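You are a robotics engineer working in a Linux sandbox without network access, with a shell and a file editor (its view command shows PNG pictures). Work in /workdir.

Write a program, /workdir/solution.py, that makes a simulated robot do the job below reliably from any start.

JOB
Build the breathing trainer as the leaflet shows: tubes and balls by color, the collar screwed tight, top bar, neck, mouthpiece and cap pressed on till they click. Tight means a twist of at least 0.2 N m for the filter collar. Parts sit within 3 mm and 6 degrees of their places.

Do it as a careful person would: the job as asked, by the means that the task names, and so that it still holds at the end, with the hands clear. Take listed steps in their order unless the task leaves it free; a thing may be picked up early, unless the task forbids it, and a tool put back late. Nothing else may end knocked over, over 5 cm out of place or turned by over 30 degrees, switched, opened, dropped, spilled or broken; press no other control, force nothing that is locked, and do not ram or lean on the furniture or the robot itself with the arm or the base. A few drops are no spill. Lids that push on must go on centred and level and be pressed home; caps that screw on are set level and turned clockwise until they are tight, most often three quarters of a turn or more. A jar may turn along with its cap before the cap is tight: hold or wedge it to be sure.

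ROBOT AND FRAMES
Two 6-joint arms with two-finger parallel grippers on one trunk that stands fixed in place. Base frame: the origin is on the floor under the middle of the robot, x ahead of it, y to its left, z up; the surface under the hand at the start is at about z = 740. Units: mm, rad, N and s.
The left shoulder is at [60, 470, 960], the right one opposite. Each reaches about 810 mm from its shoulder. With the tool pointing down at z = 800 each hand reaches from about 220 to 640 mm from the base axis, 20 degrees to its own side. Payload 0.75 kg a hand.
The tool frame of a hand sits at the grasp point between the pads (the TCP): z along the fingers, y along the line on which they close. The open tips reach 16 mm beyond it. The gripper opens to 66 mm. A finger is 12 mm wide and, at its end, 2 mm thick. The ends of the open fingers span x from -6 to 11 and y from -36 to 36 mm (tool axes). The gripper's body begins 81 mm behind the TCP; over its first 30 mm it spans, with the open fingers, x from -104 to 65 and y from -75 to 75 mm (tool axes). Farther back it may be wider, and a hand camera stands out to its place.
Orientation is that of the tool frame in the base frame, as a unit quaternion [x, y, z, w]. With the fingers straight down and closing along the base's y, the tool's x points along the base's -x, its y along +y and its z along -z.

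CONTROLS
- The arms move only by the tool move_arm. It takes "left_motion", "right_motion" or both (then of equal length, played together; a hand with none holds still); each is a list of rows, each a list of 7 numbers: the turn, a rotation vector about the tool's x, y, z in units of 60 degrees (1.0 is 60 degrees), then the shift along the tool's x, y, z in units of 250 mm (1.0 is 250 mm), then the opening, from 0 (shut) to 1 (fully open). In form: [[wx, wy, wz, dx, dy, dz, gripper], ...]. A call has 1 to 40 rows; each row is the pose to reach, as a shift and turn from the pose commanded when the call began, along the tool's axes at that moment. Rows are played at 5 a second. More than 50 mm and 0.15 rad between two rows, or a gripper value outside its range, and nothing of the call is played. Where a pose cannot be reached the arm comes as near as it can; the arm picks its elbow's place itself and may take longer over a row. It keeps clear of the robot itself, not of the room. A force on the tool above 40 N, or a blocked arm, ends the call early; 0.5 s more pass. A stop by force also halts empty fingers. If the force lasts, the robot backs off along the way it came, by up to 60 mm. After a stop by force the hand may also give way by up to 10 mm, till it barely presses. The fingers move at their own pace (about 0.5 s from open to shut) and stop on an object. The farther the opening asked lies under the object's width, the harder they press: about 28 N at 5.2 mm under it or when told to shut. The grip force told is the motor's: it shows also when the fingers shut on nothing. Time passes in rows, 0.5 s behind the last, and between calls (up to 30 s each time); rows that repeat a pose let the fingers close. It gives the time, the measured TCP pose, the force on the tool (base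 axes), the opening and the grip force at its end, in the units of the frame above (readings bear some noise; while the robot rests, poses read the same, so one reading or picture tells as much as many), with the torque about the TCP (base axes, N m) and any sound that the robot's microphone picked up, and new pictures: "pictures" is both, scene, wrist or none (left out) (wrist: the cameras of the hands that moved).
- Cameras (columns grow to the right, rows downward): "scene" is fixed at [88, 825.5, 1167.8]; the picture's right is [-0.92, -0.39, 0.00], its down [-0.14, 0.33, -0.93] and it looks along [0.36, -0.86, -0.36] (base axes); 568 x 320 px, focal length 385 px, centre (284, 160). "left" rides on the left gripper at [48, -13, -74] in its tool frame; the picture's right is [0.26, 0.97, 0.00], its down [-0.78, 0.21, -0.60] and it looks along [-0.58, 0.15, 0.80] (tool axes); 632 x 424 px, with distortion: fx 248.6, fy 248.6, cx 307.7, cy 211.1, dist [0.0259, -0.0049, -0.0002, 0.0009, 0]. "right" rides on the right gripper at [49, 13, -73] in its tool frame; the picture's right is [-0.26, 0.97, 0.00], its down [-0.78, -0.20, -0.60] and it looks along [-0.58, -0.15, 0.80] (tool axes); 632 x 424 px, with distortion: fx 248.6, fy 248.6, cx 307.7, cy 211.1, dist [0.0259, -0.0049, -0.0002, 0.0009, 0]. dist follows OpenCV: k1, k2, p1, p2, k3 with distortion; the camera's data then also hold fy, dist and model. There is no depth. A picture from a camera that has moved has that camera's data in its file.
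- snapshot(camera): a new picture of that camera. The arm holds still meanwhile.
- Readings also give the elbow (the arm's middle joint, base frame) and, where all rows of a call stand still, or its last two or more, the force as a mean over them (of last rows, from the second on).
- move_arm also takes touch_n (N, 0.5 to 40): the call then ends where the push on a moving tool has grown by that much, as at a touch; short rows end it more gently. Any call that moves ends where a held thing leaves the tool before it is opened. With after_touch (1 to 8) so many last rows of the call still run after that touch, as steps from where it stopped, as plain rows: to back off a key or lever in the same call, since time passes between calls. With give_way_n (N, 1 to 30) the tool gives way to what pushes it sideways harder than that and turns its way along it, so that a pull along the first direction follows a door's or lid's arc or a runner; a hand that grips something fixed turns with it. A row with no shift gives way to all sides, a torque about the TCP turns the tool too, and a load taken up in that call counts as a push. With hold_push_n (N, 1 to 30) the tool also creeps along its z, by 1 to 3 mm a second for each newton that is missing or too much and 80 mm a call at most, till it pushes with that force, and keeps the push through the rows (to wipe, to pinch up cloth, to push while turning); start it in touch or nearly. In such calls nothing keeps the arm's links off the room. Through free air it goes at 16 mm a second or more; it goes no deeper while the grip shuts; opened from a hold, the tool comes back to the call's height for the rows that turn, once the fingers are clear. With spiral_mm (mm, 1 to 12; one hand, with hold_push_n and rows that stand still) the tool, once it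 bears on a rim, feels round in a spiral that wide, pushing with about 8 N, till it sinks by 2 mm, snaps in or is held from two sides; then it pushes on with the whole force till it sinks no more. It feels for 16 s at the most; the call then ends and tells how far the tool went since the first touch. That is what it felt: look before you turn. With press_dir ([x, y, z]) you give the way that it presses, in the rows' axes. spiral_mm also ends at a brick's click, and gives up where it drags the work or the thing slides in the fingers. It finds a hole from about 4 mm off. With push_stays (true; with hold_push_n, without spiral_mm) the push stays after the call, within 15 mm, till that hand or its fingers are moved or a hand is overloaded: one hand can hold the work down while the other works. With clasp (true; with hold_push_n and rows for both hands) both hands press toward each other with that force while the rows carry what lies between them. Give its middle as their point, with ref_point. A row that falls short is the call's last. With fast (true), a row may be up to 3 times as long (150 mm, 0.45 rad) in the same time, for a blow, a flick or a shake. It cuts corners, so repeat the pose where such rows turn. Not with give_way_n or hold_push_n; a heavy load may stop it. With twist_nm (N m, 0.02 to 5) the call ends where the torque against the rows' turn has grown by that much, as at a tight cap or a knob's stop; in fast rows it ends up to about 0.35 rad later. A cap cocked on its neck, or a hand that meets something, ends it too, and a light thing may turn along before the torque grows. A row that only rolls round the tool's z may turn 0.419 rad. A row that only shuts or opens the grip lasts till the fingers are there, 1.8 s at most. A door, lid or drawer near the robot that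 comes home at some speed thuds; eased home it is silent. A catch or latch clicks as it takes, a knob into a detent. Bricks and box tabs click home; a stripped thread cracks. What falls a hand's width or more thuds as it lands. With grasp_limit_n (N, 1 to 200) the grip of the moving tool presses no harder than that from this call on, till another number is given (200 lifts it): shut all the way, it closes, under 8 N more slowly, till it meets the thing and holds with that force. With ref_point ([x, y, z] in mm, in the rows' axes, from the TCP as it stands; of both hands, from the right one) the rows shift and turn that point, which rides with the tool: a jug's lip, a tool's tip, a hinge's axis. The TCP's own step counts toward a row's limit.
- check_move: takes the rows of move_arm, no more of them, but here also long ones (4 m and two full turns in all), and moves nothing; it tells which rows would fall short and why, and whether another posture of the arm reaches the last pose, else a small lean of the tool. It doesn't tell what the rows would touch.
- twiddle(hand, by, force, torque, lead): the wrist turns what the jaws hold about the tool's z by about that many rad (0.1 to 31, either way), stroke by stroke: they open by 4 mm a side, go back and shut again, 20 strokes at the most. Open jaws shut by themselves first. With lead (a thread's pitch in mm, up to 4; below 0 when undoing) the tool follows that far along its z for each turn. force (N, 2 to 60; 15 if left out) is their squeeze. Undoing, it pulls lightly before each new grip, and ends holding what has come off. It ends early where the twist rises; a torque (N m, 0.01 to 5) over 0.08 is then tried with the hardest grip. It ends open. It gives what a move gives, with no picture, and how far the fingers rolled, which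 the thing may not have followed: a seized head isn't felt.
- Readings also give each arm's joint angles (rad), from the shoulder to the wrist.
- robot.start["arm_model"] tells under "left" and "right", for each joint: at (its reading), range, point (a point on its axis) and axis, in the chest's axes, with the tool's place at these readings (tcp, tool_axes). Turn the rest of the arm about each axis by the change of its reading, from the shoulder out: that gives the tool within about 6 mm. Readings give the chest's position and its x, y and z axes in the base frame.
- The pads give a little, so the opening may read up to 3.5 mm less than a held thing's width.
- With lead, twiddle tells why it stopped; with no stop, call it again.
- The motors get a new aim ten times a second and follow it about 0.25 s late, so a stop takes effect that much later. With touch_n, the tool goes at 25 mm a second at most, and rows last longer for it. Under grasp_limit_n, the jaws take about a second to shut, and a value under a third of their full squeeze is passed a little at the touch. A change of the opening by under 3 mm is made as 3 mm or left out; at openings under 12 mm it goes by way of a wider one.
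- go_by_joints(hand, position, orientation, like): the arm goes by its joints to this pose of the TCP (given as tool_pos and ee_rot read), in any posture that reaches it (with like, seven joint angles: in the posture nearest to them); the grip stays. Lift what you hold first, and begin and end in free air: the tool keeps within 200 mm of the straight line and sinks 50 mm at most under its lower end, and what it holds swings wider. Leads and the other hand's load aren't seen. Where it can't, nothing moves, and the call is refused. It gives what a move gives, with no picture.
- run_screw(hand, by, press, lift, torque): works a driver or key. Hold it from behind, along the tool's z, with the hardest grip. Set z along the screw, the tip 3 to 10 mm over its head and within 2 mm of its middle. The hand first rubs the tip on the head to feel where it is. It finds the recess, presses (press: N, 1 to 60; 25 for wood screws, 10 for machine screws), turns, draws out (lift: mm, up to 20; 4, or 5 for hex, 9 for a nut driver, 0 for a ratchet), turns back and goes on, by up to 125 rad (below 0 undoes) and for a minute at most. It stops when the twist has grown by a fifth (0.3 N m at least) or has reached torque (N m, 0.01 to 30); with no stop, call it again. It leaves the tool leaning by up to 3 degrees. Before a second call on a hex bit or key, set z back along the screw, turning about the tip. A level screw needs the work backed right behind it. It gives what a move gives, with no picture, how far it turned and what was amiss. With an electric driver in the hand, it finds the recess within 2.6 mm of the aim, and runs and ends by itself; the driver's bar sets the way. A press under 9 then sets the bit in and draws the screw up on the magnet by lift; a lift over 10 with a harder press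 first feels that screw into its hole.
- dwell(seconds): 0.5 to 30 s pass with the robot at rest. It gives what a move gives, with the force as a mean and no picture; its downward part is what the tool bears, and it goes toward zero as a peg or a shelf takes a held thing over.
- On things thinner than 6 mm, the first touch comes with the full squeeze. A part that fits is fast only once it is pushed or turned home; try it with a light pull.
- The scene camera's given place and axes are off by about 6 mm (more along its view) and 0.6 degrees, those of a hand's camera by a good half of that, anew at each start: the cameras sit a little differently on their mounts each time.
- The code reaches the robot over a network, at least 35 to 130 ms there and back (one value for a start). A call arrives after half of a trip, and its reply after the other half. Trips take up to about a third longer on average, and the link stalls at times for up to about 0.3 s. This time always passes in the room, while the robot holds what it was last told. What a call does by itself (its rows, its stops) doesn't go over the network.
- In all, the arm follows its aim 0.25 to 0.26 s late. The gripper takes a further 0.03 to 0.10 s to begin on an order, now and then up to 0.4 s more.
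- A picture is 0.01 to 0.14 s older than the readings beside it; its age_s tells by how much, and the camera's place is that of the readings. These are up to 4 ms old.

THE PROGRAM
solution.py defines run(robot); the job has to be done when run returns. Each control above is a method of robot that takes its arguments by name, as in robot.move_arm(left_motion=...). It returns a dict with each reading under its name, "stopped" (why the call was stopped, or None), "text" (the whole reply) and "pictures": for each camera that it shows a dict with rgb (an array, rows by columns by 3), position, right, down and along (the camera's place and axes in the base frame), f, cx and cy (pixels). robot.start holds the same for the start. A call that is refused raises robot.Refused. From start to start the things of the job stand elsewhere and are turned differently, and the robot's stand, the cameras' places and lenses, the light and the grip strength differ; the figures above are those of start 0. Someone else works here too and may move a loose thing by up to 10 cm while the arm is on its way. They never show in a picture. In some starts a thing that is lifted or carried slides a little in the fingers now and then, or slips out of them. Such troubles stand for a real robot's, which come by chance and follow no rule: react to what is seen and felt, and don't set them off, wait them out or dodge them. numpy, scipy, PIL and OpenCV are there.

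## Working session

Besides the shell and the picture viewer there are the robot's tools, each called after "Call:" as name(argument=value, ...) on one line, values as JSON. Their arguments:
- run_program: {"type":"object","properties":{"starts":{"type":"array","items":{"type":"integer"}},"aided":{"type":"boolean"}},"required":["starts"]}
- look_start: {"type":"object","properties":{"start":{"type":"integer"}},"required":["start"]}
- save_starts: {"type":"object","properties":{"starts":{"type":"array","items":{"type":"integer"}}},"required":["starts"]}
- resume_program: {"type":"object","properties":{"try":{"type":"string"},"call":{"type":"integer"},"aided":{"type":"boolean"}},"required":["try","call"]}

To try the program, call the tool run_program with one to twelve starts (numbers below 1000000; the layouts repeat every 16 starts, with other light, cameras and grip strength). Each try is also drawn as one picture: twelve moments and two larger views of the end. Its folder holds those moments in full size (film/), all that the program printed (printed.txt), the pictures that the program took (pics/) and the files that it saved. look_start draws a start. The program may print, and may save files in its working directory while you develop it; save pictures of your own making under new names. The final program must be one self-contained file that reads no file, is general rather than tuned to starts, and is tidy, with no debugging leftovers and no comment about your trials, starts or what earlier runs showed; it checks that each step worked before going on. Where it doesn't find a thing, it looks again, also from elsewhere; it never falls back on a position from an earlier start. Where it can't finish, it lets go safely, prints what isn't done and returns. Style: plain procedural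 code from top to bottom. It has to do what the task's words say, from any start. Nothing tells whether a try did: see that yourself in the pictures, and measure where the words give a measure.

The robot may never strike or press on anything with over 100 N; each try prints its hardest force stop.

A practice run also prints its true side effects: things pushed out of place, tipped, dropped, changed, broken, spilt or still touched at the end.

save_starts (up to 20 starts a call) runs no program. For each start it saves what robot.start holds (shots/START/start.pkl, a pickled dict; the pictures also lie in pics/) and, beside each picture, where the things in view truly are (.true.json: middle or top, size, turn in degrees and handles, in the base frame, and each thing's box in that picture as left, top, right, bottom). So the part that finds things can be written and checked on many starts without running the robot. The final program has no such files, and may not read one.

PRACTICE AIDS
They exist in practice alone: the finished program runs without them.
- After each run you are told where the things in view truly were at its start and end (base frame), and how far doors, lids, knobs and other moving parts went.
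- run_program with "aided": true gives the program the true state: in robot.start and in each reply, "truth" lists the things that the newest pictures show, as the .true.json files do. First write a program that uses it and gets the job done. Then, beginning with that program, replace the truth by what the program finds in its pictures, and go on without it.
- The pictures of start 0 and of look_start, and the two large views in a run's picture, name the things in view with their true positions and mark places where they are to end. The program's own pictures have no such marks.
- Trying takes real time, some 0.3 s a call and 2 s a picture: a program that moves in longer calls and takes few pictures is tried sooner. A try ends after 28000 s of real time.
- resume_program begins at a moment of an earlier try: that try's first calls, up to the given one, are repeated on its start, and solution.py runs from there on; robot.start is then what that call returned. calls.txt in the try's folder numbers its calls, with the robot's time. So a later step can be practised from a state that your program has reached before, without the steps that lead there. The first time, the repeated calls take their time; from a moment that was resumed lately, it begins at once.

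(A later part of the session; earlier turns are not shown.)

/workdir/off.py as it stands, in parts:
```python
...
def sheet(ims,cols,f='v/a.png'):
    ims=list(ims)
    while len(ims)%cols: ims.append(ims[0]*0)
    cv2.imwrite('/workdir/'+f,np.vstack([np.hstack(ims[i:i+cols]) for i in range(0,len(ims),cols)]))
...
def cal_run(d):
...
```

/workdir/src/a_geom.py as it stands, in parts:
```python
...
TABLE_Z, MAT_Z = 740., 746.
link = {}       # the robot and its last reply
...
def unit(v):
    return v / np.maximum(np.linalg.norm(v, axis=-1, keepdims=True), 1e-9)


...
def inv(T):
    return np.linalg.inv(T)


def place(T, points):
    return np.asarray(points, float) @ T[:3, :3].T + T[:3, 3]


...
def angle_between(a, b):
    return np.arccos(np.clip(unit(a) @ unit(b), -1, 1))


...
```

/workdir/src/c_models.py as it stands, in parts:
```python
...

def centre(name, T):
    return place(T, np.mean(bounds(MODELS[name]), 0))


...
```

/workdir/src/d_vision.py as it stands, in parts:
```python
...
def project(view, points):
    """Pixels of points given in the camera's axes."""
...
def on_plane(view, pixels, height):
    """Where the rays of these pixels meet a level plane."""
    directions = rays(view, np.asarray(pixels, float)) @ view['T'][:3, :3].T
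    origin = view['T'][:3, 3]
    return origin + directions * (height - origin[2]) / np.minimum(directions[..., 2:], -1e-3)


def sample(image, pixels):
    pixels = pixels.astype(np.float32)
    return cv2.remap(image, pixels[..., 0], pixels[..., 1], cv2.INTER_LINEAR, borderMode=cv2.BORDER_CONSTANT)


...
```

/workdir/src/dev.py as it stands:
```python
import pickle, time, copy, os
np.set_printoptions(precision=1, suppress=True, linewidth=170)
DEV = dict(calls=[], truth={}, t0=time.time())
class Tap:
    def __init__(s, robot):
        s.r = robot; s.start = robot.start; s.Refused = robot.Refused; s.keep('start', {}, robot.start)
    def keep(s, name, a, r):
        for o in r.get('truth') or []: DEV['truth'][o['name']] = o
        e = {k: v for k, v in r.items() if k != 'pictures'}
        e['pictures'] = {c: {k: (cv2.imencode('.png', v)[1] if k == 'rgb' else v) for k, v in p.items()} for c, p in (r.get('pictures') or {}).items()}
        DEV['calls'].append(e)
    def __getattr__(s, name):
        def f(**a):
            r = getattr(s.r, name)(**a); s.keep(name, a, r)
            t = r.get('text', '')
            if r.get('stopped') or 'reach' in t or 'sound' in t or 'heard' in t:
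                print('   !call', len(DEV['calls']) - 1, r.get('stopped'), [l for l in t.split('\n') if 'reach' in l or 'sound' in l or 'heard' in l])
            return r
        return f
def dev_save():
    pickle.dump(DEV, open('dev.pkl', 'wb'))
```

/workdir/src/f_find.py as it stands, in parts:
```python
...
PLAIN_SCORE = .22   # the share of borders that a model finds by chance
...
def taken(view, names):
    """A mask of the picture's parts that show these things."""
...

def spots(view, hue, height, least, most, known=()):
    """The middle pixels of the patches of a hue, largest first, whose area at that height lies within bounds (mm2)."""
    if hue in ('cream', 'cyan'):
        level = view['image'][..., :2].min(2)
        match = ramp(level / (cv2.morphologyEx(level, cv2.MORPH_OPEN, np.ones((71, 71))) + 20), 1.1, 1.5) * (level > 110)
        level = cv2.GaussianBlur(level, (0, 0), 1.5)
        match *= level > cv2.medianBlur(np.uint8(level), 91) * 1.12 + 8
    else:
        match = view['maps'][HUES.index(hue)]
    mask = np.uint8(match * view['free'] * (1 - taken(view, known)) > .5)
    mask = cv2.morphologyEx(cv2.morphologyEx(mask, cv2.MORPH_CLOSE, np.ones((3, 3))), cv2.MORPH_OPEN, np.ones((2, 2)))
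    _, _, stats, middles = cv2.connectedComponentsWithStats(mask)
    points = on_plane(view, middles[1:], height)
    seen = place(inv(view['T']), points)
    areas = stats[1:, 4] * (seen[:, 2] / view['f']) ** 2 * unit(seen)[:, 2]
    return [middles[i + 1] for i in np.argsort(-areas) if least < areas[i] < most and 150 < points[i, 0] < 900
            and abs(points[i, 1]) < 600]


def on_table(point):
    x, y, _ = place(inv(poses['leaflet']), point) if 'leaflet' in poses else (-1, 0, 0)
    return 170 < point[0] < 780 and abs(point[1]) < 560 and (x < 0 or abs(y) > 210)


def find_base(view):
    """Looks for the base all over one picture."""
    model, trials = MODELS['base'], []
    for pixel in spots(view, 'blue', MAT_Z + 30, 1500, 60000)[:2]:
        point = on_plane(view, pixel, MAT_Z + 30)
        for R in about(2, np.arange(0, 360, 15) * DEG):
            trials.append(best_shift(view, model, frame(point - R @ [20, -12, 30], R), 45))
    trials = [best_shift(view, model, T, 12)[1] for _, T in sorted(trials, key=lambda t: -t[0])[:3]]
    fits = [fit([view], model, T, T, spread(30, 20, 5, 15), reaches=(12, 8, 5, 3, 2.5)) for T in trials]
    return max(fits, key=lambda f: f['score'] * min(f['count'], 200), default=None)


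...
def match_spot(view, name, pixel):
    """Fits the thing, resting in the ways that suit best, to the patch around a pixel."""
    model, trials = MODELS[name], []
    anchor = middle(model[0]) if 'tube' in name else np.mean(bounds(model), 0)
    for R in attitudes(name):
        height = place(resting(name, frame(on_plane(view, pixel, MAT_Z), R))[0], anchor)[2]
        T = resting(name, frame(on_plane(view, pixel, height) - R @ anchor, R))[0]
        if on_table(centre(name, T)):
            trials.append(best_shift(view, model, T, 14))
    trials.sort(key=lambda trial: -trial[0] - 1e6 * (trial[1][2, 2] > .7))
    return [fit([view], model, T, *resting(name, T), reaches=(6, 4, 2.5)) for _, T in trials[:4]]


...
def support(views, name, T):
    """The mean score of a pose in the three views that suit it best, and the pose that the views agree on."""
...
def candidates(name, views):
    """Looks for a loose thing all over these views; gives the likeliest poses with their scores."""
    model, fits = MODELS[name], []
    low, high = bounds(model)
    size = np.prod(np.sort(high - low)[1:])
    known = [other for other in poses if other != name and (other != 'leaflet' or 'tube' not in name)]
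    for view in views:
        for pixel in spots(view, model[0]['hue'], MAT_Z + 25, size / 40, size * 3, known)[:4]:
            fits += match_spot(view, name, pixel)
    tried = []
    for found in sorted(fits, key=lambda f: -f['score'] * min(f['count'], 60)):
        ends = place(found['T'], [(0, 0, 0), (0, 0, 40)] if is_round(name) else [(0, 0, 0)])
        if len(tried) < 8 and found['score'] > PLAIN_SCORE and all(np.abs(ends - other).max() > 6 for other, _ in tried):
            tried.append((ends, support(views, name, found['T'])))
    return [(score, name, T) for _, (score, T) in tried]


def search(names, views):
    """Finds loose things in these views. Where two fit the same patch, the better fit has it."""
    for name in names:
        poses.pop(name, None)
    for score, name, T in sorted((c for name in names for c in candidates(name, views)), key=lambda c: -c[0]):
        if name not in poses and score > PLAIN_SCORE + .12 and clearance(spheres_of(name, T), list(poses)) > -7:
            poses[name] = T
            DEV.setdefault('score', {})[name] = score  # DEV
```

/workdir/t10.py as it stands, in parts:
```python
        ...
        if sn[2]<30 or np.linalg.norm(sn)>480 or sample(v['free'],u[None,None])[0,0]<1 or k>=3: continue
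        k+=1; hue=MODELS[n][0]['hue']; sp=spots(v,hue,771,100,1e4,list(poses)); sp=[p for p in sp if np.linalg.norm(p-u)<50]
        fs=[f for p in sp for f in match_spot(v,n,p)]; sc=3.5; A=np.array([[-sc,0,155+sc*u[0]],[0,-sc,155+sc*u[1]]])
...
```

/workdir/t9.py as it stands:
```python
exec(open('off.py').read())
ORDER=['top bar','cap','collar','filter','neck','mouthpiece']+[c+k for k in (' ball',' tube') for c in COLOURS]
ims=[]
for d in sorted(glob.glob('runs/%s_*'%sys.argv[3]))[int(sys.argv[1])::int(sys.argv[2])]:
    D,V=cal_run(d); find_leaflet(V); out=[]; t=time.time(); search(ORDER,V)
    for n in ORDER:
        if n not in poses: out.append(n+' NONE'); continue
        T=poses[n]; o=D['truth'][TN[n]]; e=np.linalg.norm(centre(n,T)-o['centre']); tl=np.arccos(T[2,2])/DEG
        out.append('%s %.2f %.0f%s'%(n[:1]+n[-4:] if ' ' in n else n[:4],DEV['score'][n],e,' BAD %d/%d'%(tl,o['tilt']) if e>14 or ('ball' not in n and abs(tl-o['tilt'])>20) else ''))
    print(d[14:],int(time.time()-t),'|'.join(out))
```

View /workdir/v/a.png

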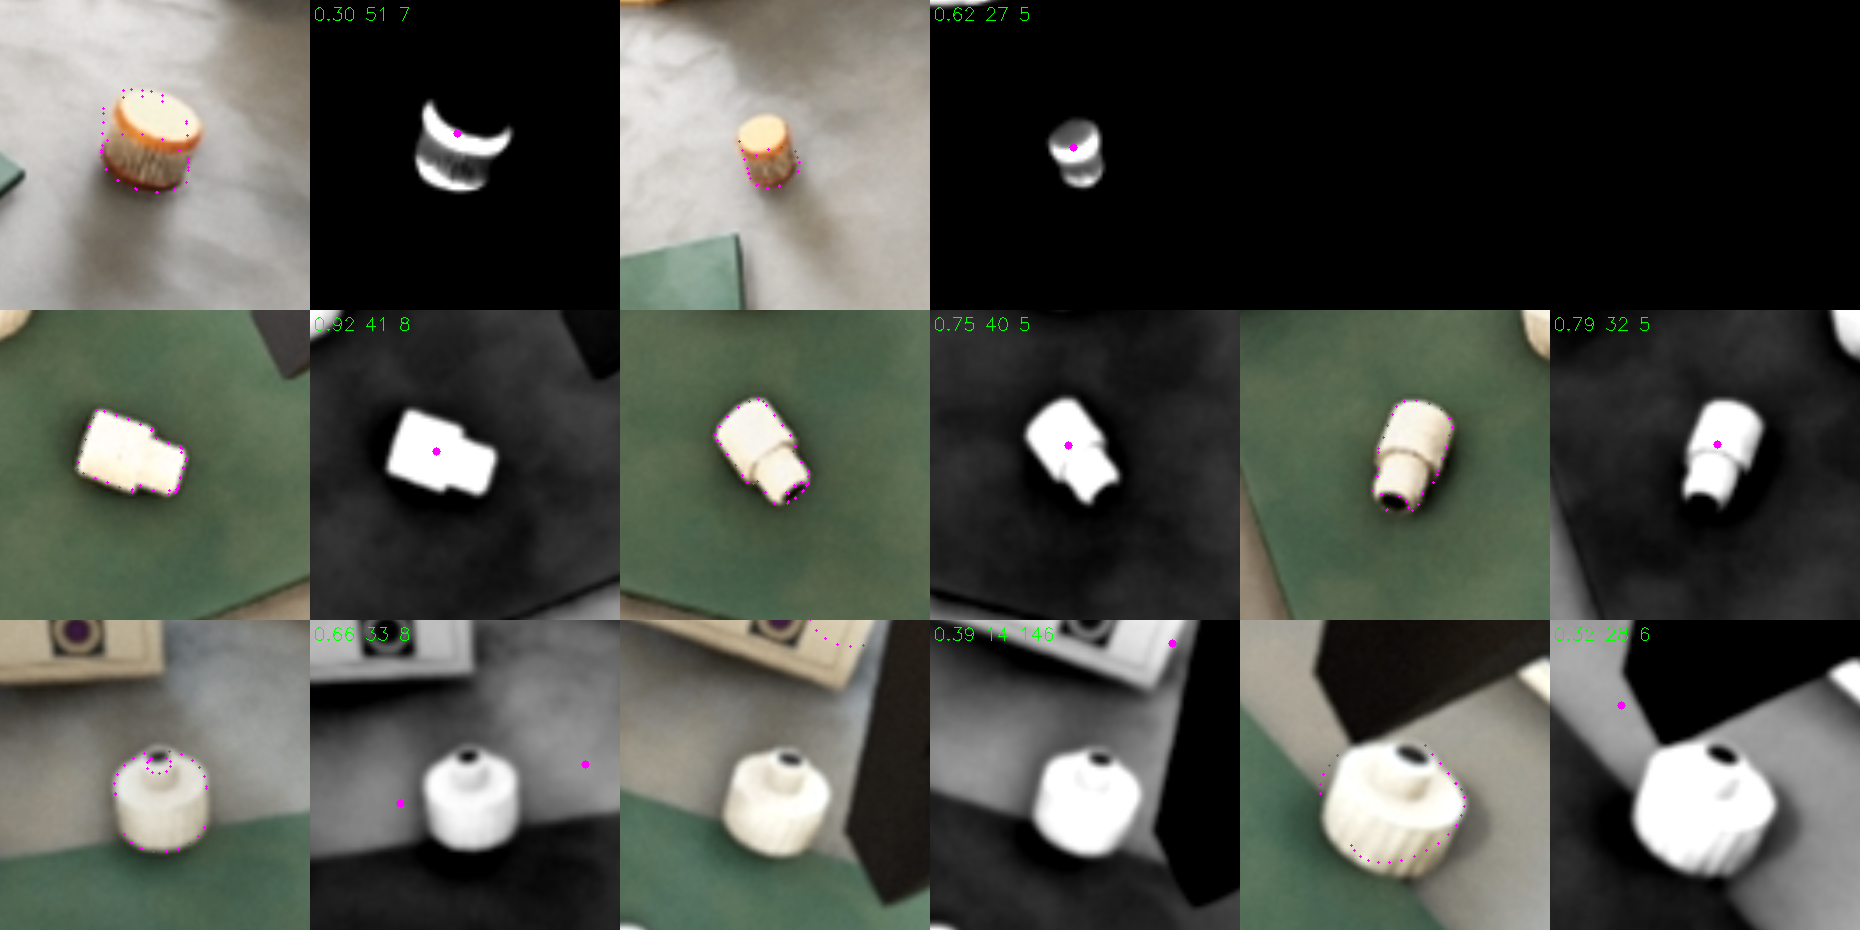

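```bash
cd /workdir; python3 - <<'EOF'
s=open('src/f_find.py').read()
a=s.index('def spots('); b=s.index('def on_table')
s=s[:a]+'''def spots(view, hue, least, most, known=()):
    """The middle pixels of the patches of a hue whose area on the table lies within bounds (mm2), clearest first."""
    match, found = view['maps'][HUES.index(hue)] * view['free'] * (1 - taken(view, known)), []
    for threshold in (.45, .6, .75, .92):
        mask = cv2.morphologyEx(np.uint8(match > threshold), cv2.MORPH_CLOSE, np.ones((3, 3)))
        _, labels, stats, middles = cv2.connectedComponentsWithStats(cv2.morphologyEx(mask, cv2.MORPH_OPEN, np.ones((2, 2))))
        points = on_plane(view, middles, MAT_Z + 25)
        seen = place(inv(view['T']), points)
        areas = stats[:, 4] * (seen[:, 2] / view['f']) ** 2 * unit(seen)[:, 2]
        for i in np.flatnonzero((areas > least) & (areas < most) & (np.abs(points[:, :2] - (520, 0)) < (380, 600)).all(1)):
            x, y, width, height = stats[i, :4]
            window = np.s_[max(y - 5, 0):y + height + 5, max(x - 5, 0):x + width + 5]
            patch, values = labels[window] == i, view['maps'][HUES.index(hue)][window]
            rim = (cv2.dilate(np.uint8(patch), np.ones((9, 9))) > 0) & ~patch
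            if i and rim.any():
                found.append(((values[patch].mean() - np.percentile(values[rim], 70)) * min(areas[i], most / 6) ** .5, middles[i]))
    pixels = []
    for _, pixel in sorted(found, key=lambda f: -f[0]):
        if all(np.linalg.norm(pixel - other) > 12 for other in pixels):
            pixels.append(pixel)
    return pixels


'''+s[b:]
s=s.replace("spots(view, 'blue', MAT_Z + 30, 1500, 60000)","spots(view, 'blue', 1500, 60000)").replace("model[0]['hue'], MAT_Z + 25, size / 40","model[0]['hue'], size / 40")
a=s.index("    tried = []\n"); b=s.index("def search(")
s=s[:a]+'''    tried = []
    for found in sorted(fits, key=lambda f: -f['score'] * min(f['count'], 30)):
        gaps = [(np.linalg.norm(centre(name, found['T']) - centre(name, T)), angle_between(found['T'][:3, 2], T[:3, 2])) for T in tried]
        if found['score'] > PLAIN_SCORE and sum(d < 30 for d, _ in gaps) < 3 and all(d > 6 or a > .15 for d, a in gaps):
            tried.append(found['T'])
    fallen = .1 * (name in ('collar', 'cap'))
    return [(score - fallen * (T[2, 2] < .7), name, T) for score, T in (support(views, name, T) for T in tried[:10])]


'''+s[b:]
open('src/f_find.py','w').write(s)
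EOF
sed -i 's/spots(v,hue,771,100,1e4/spots(v,hue,60,5e3/' t10.py
export OMP_NUM_THREADS=1 OPENBLAS_NUM_THREADS=1; python3 t9.py 0 2 009 & python3 t9.py 1 2 009; wait
```

```text
125 62 t bar 0.89 7|cap 0.81 2|coll 0.48 3 BAD 90/0|filt 0.81 4|neck 0.64 3|mout 0.79 2|rball 0.61 6|yball 0.53 7|gball 0.42 5|rtube 0.70 12|ytube 0.61 7|gtube 0.62 14
17 53 t bar 0.96 2|cap 0.53 6 BAD 90/0|coll 0.73 5|filt 0.74 7|neck 0.77 7|mout 0.76 6|rball 0.76 3|yball 0.64 2|gball 0.55 4|rtube 0.78 4|ytube 0.76 4|gtube 0.72 2
55 40 t bar 0.69 6|cap 0.88 7|coll 0.90 7|filt 0.64 15 BAD 0/0|neck 0.55 8|mout 0.88 7|rball 0.71 8|yball 0.61 7|gball 0.64 8|rtube 0.68 9|ytube 0.60 8|gtube 0.67 7
90 42 t bar 0.89 5|cap 0.63 7|coll 0.85 3|filt 0.93 5|neck 0.75 5|mout 0.84 4|rball 0.73 7|yball 0.64 6|gball 0.55 5|rtube 0.66 10|ytube 0.74 10|gtube 0.57 7
107 66 t bar 0.84 5|cap 0.73 4|coll 0.86 5|filt 0.93 4|neck 0.54 3|mout 0.86 5|rball 0.71 6|yball 0.60 5|gball 0.66 6|rtube 0.78 2|ytube 0.81 4|gtube 0.61 4
143 58 t bar 0.76 2|cap 0.78 2|coll 0.83 3|filt 0.81 2|neck 0.74 1|mout 0.93 2|rball 0.71 2|yball 0.55 3|gball 0.60 4|rtube 0.60 3|ytube 0.67 4|gtube 0.77 3
36 40 t bar 0.91 5|cap 0.81 5|coll 0.58 8|filt 0.76 7|neck 0.62 7|mout 0.76 5|rball 0.73 4|yball 0.66 4|gball 0.64 4|rtube 0.84 5|ytube 0.67 5|gtube 0.59 5
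73 41 t bar 0.76 2|cap 0.90 4|coll 0.84 4|filt 0.81 5|neck 0.55 7|mout 0.84 5|rball 0.81 4|yball 0.53 1|gball 0.63 3|rtube 0.81 5|ytube 0.73 4|gtube 0.63 2
```

```bash
cd /workdir; python3 - <<'EOF'
s=open('src/f_find.py').read()
s=s.replace("""        gaps = [(np.linalg.norm(centre(name, found['T']) - centre(name, T)), angle_between(found['T'][:3, 2], T[:3, 2])) for T in tried]
        if found['score'] > PLAIN_SCORE and sum(d < 30 for d, _ in gaps) < 3 and all(d > 6 or a > .15 for d, a in gaps):
""","""        gaps = [(np.linalg.norm(centre(name, found['T']) - centre(name, T)), angle_between(found['T'][:3, 2], T[:3, 2]))
                for T in tried if standing(T) == standing(found['T'])]
        if found['score'] > PLAIN_SCORE and sum(d < 30 for d, _ in gaps) < 2 and all(d > 6 or a > .15 for d, a in gaps):
""").replace("fallen * (T[2, 2] < .7)","fallen * (not standing(T))").replace("1e6 * (trial[1][2, 2] > .7)","1e6 * standing(trial[1])").replace("tried[:10]","tried[:12]")
open('src/f_find.py','w').write(s)
s=open('src/c_models.py').read()
s=s.replace("def centre(","def standing(T):\n    return T[2, 2] > .7\n\n\ndef centre(")
open('src/c_models.py','w').write(s)
EOF
cat > t12.py <<'EOF'
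exec(open('off.py').read())
ims=[]
for d in ('runs/009_start90','runs/009_start73','runs/009_start17'):
    D,V=cal_run(d); print(link['mat'][:2,3])
    for z in (740,790,840):
        P=np.dstack([np.moveaxis(np.indices((380,300)),0,-1)*-2+[860,800],np.full((380,300),z)]); tot=0;w=0
        for v in V:
            if v['hand']=='left':
                a=place(inv(v['T']),P); u=project(v,a); f=sample(v['free'],u)*(a[...,2]>30); tot=tot+sample(v['image'],u)*f[...,None]; w=w+f
        im=np.ascontiguousarray(np.uint8(tot/np.maximum(w,.01)[...,None])[...,::-1])
        for y in (400,500,600): im[:,(800-y)//2]=255
        for x in (200,400,600): im[(860-x)//2]=255
        ims.append(im)
sheet(ims,5)
EOF
python3 t12.py
```

```text
[400.  38.]
[372.  82.]
[470.  80.]
```

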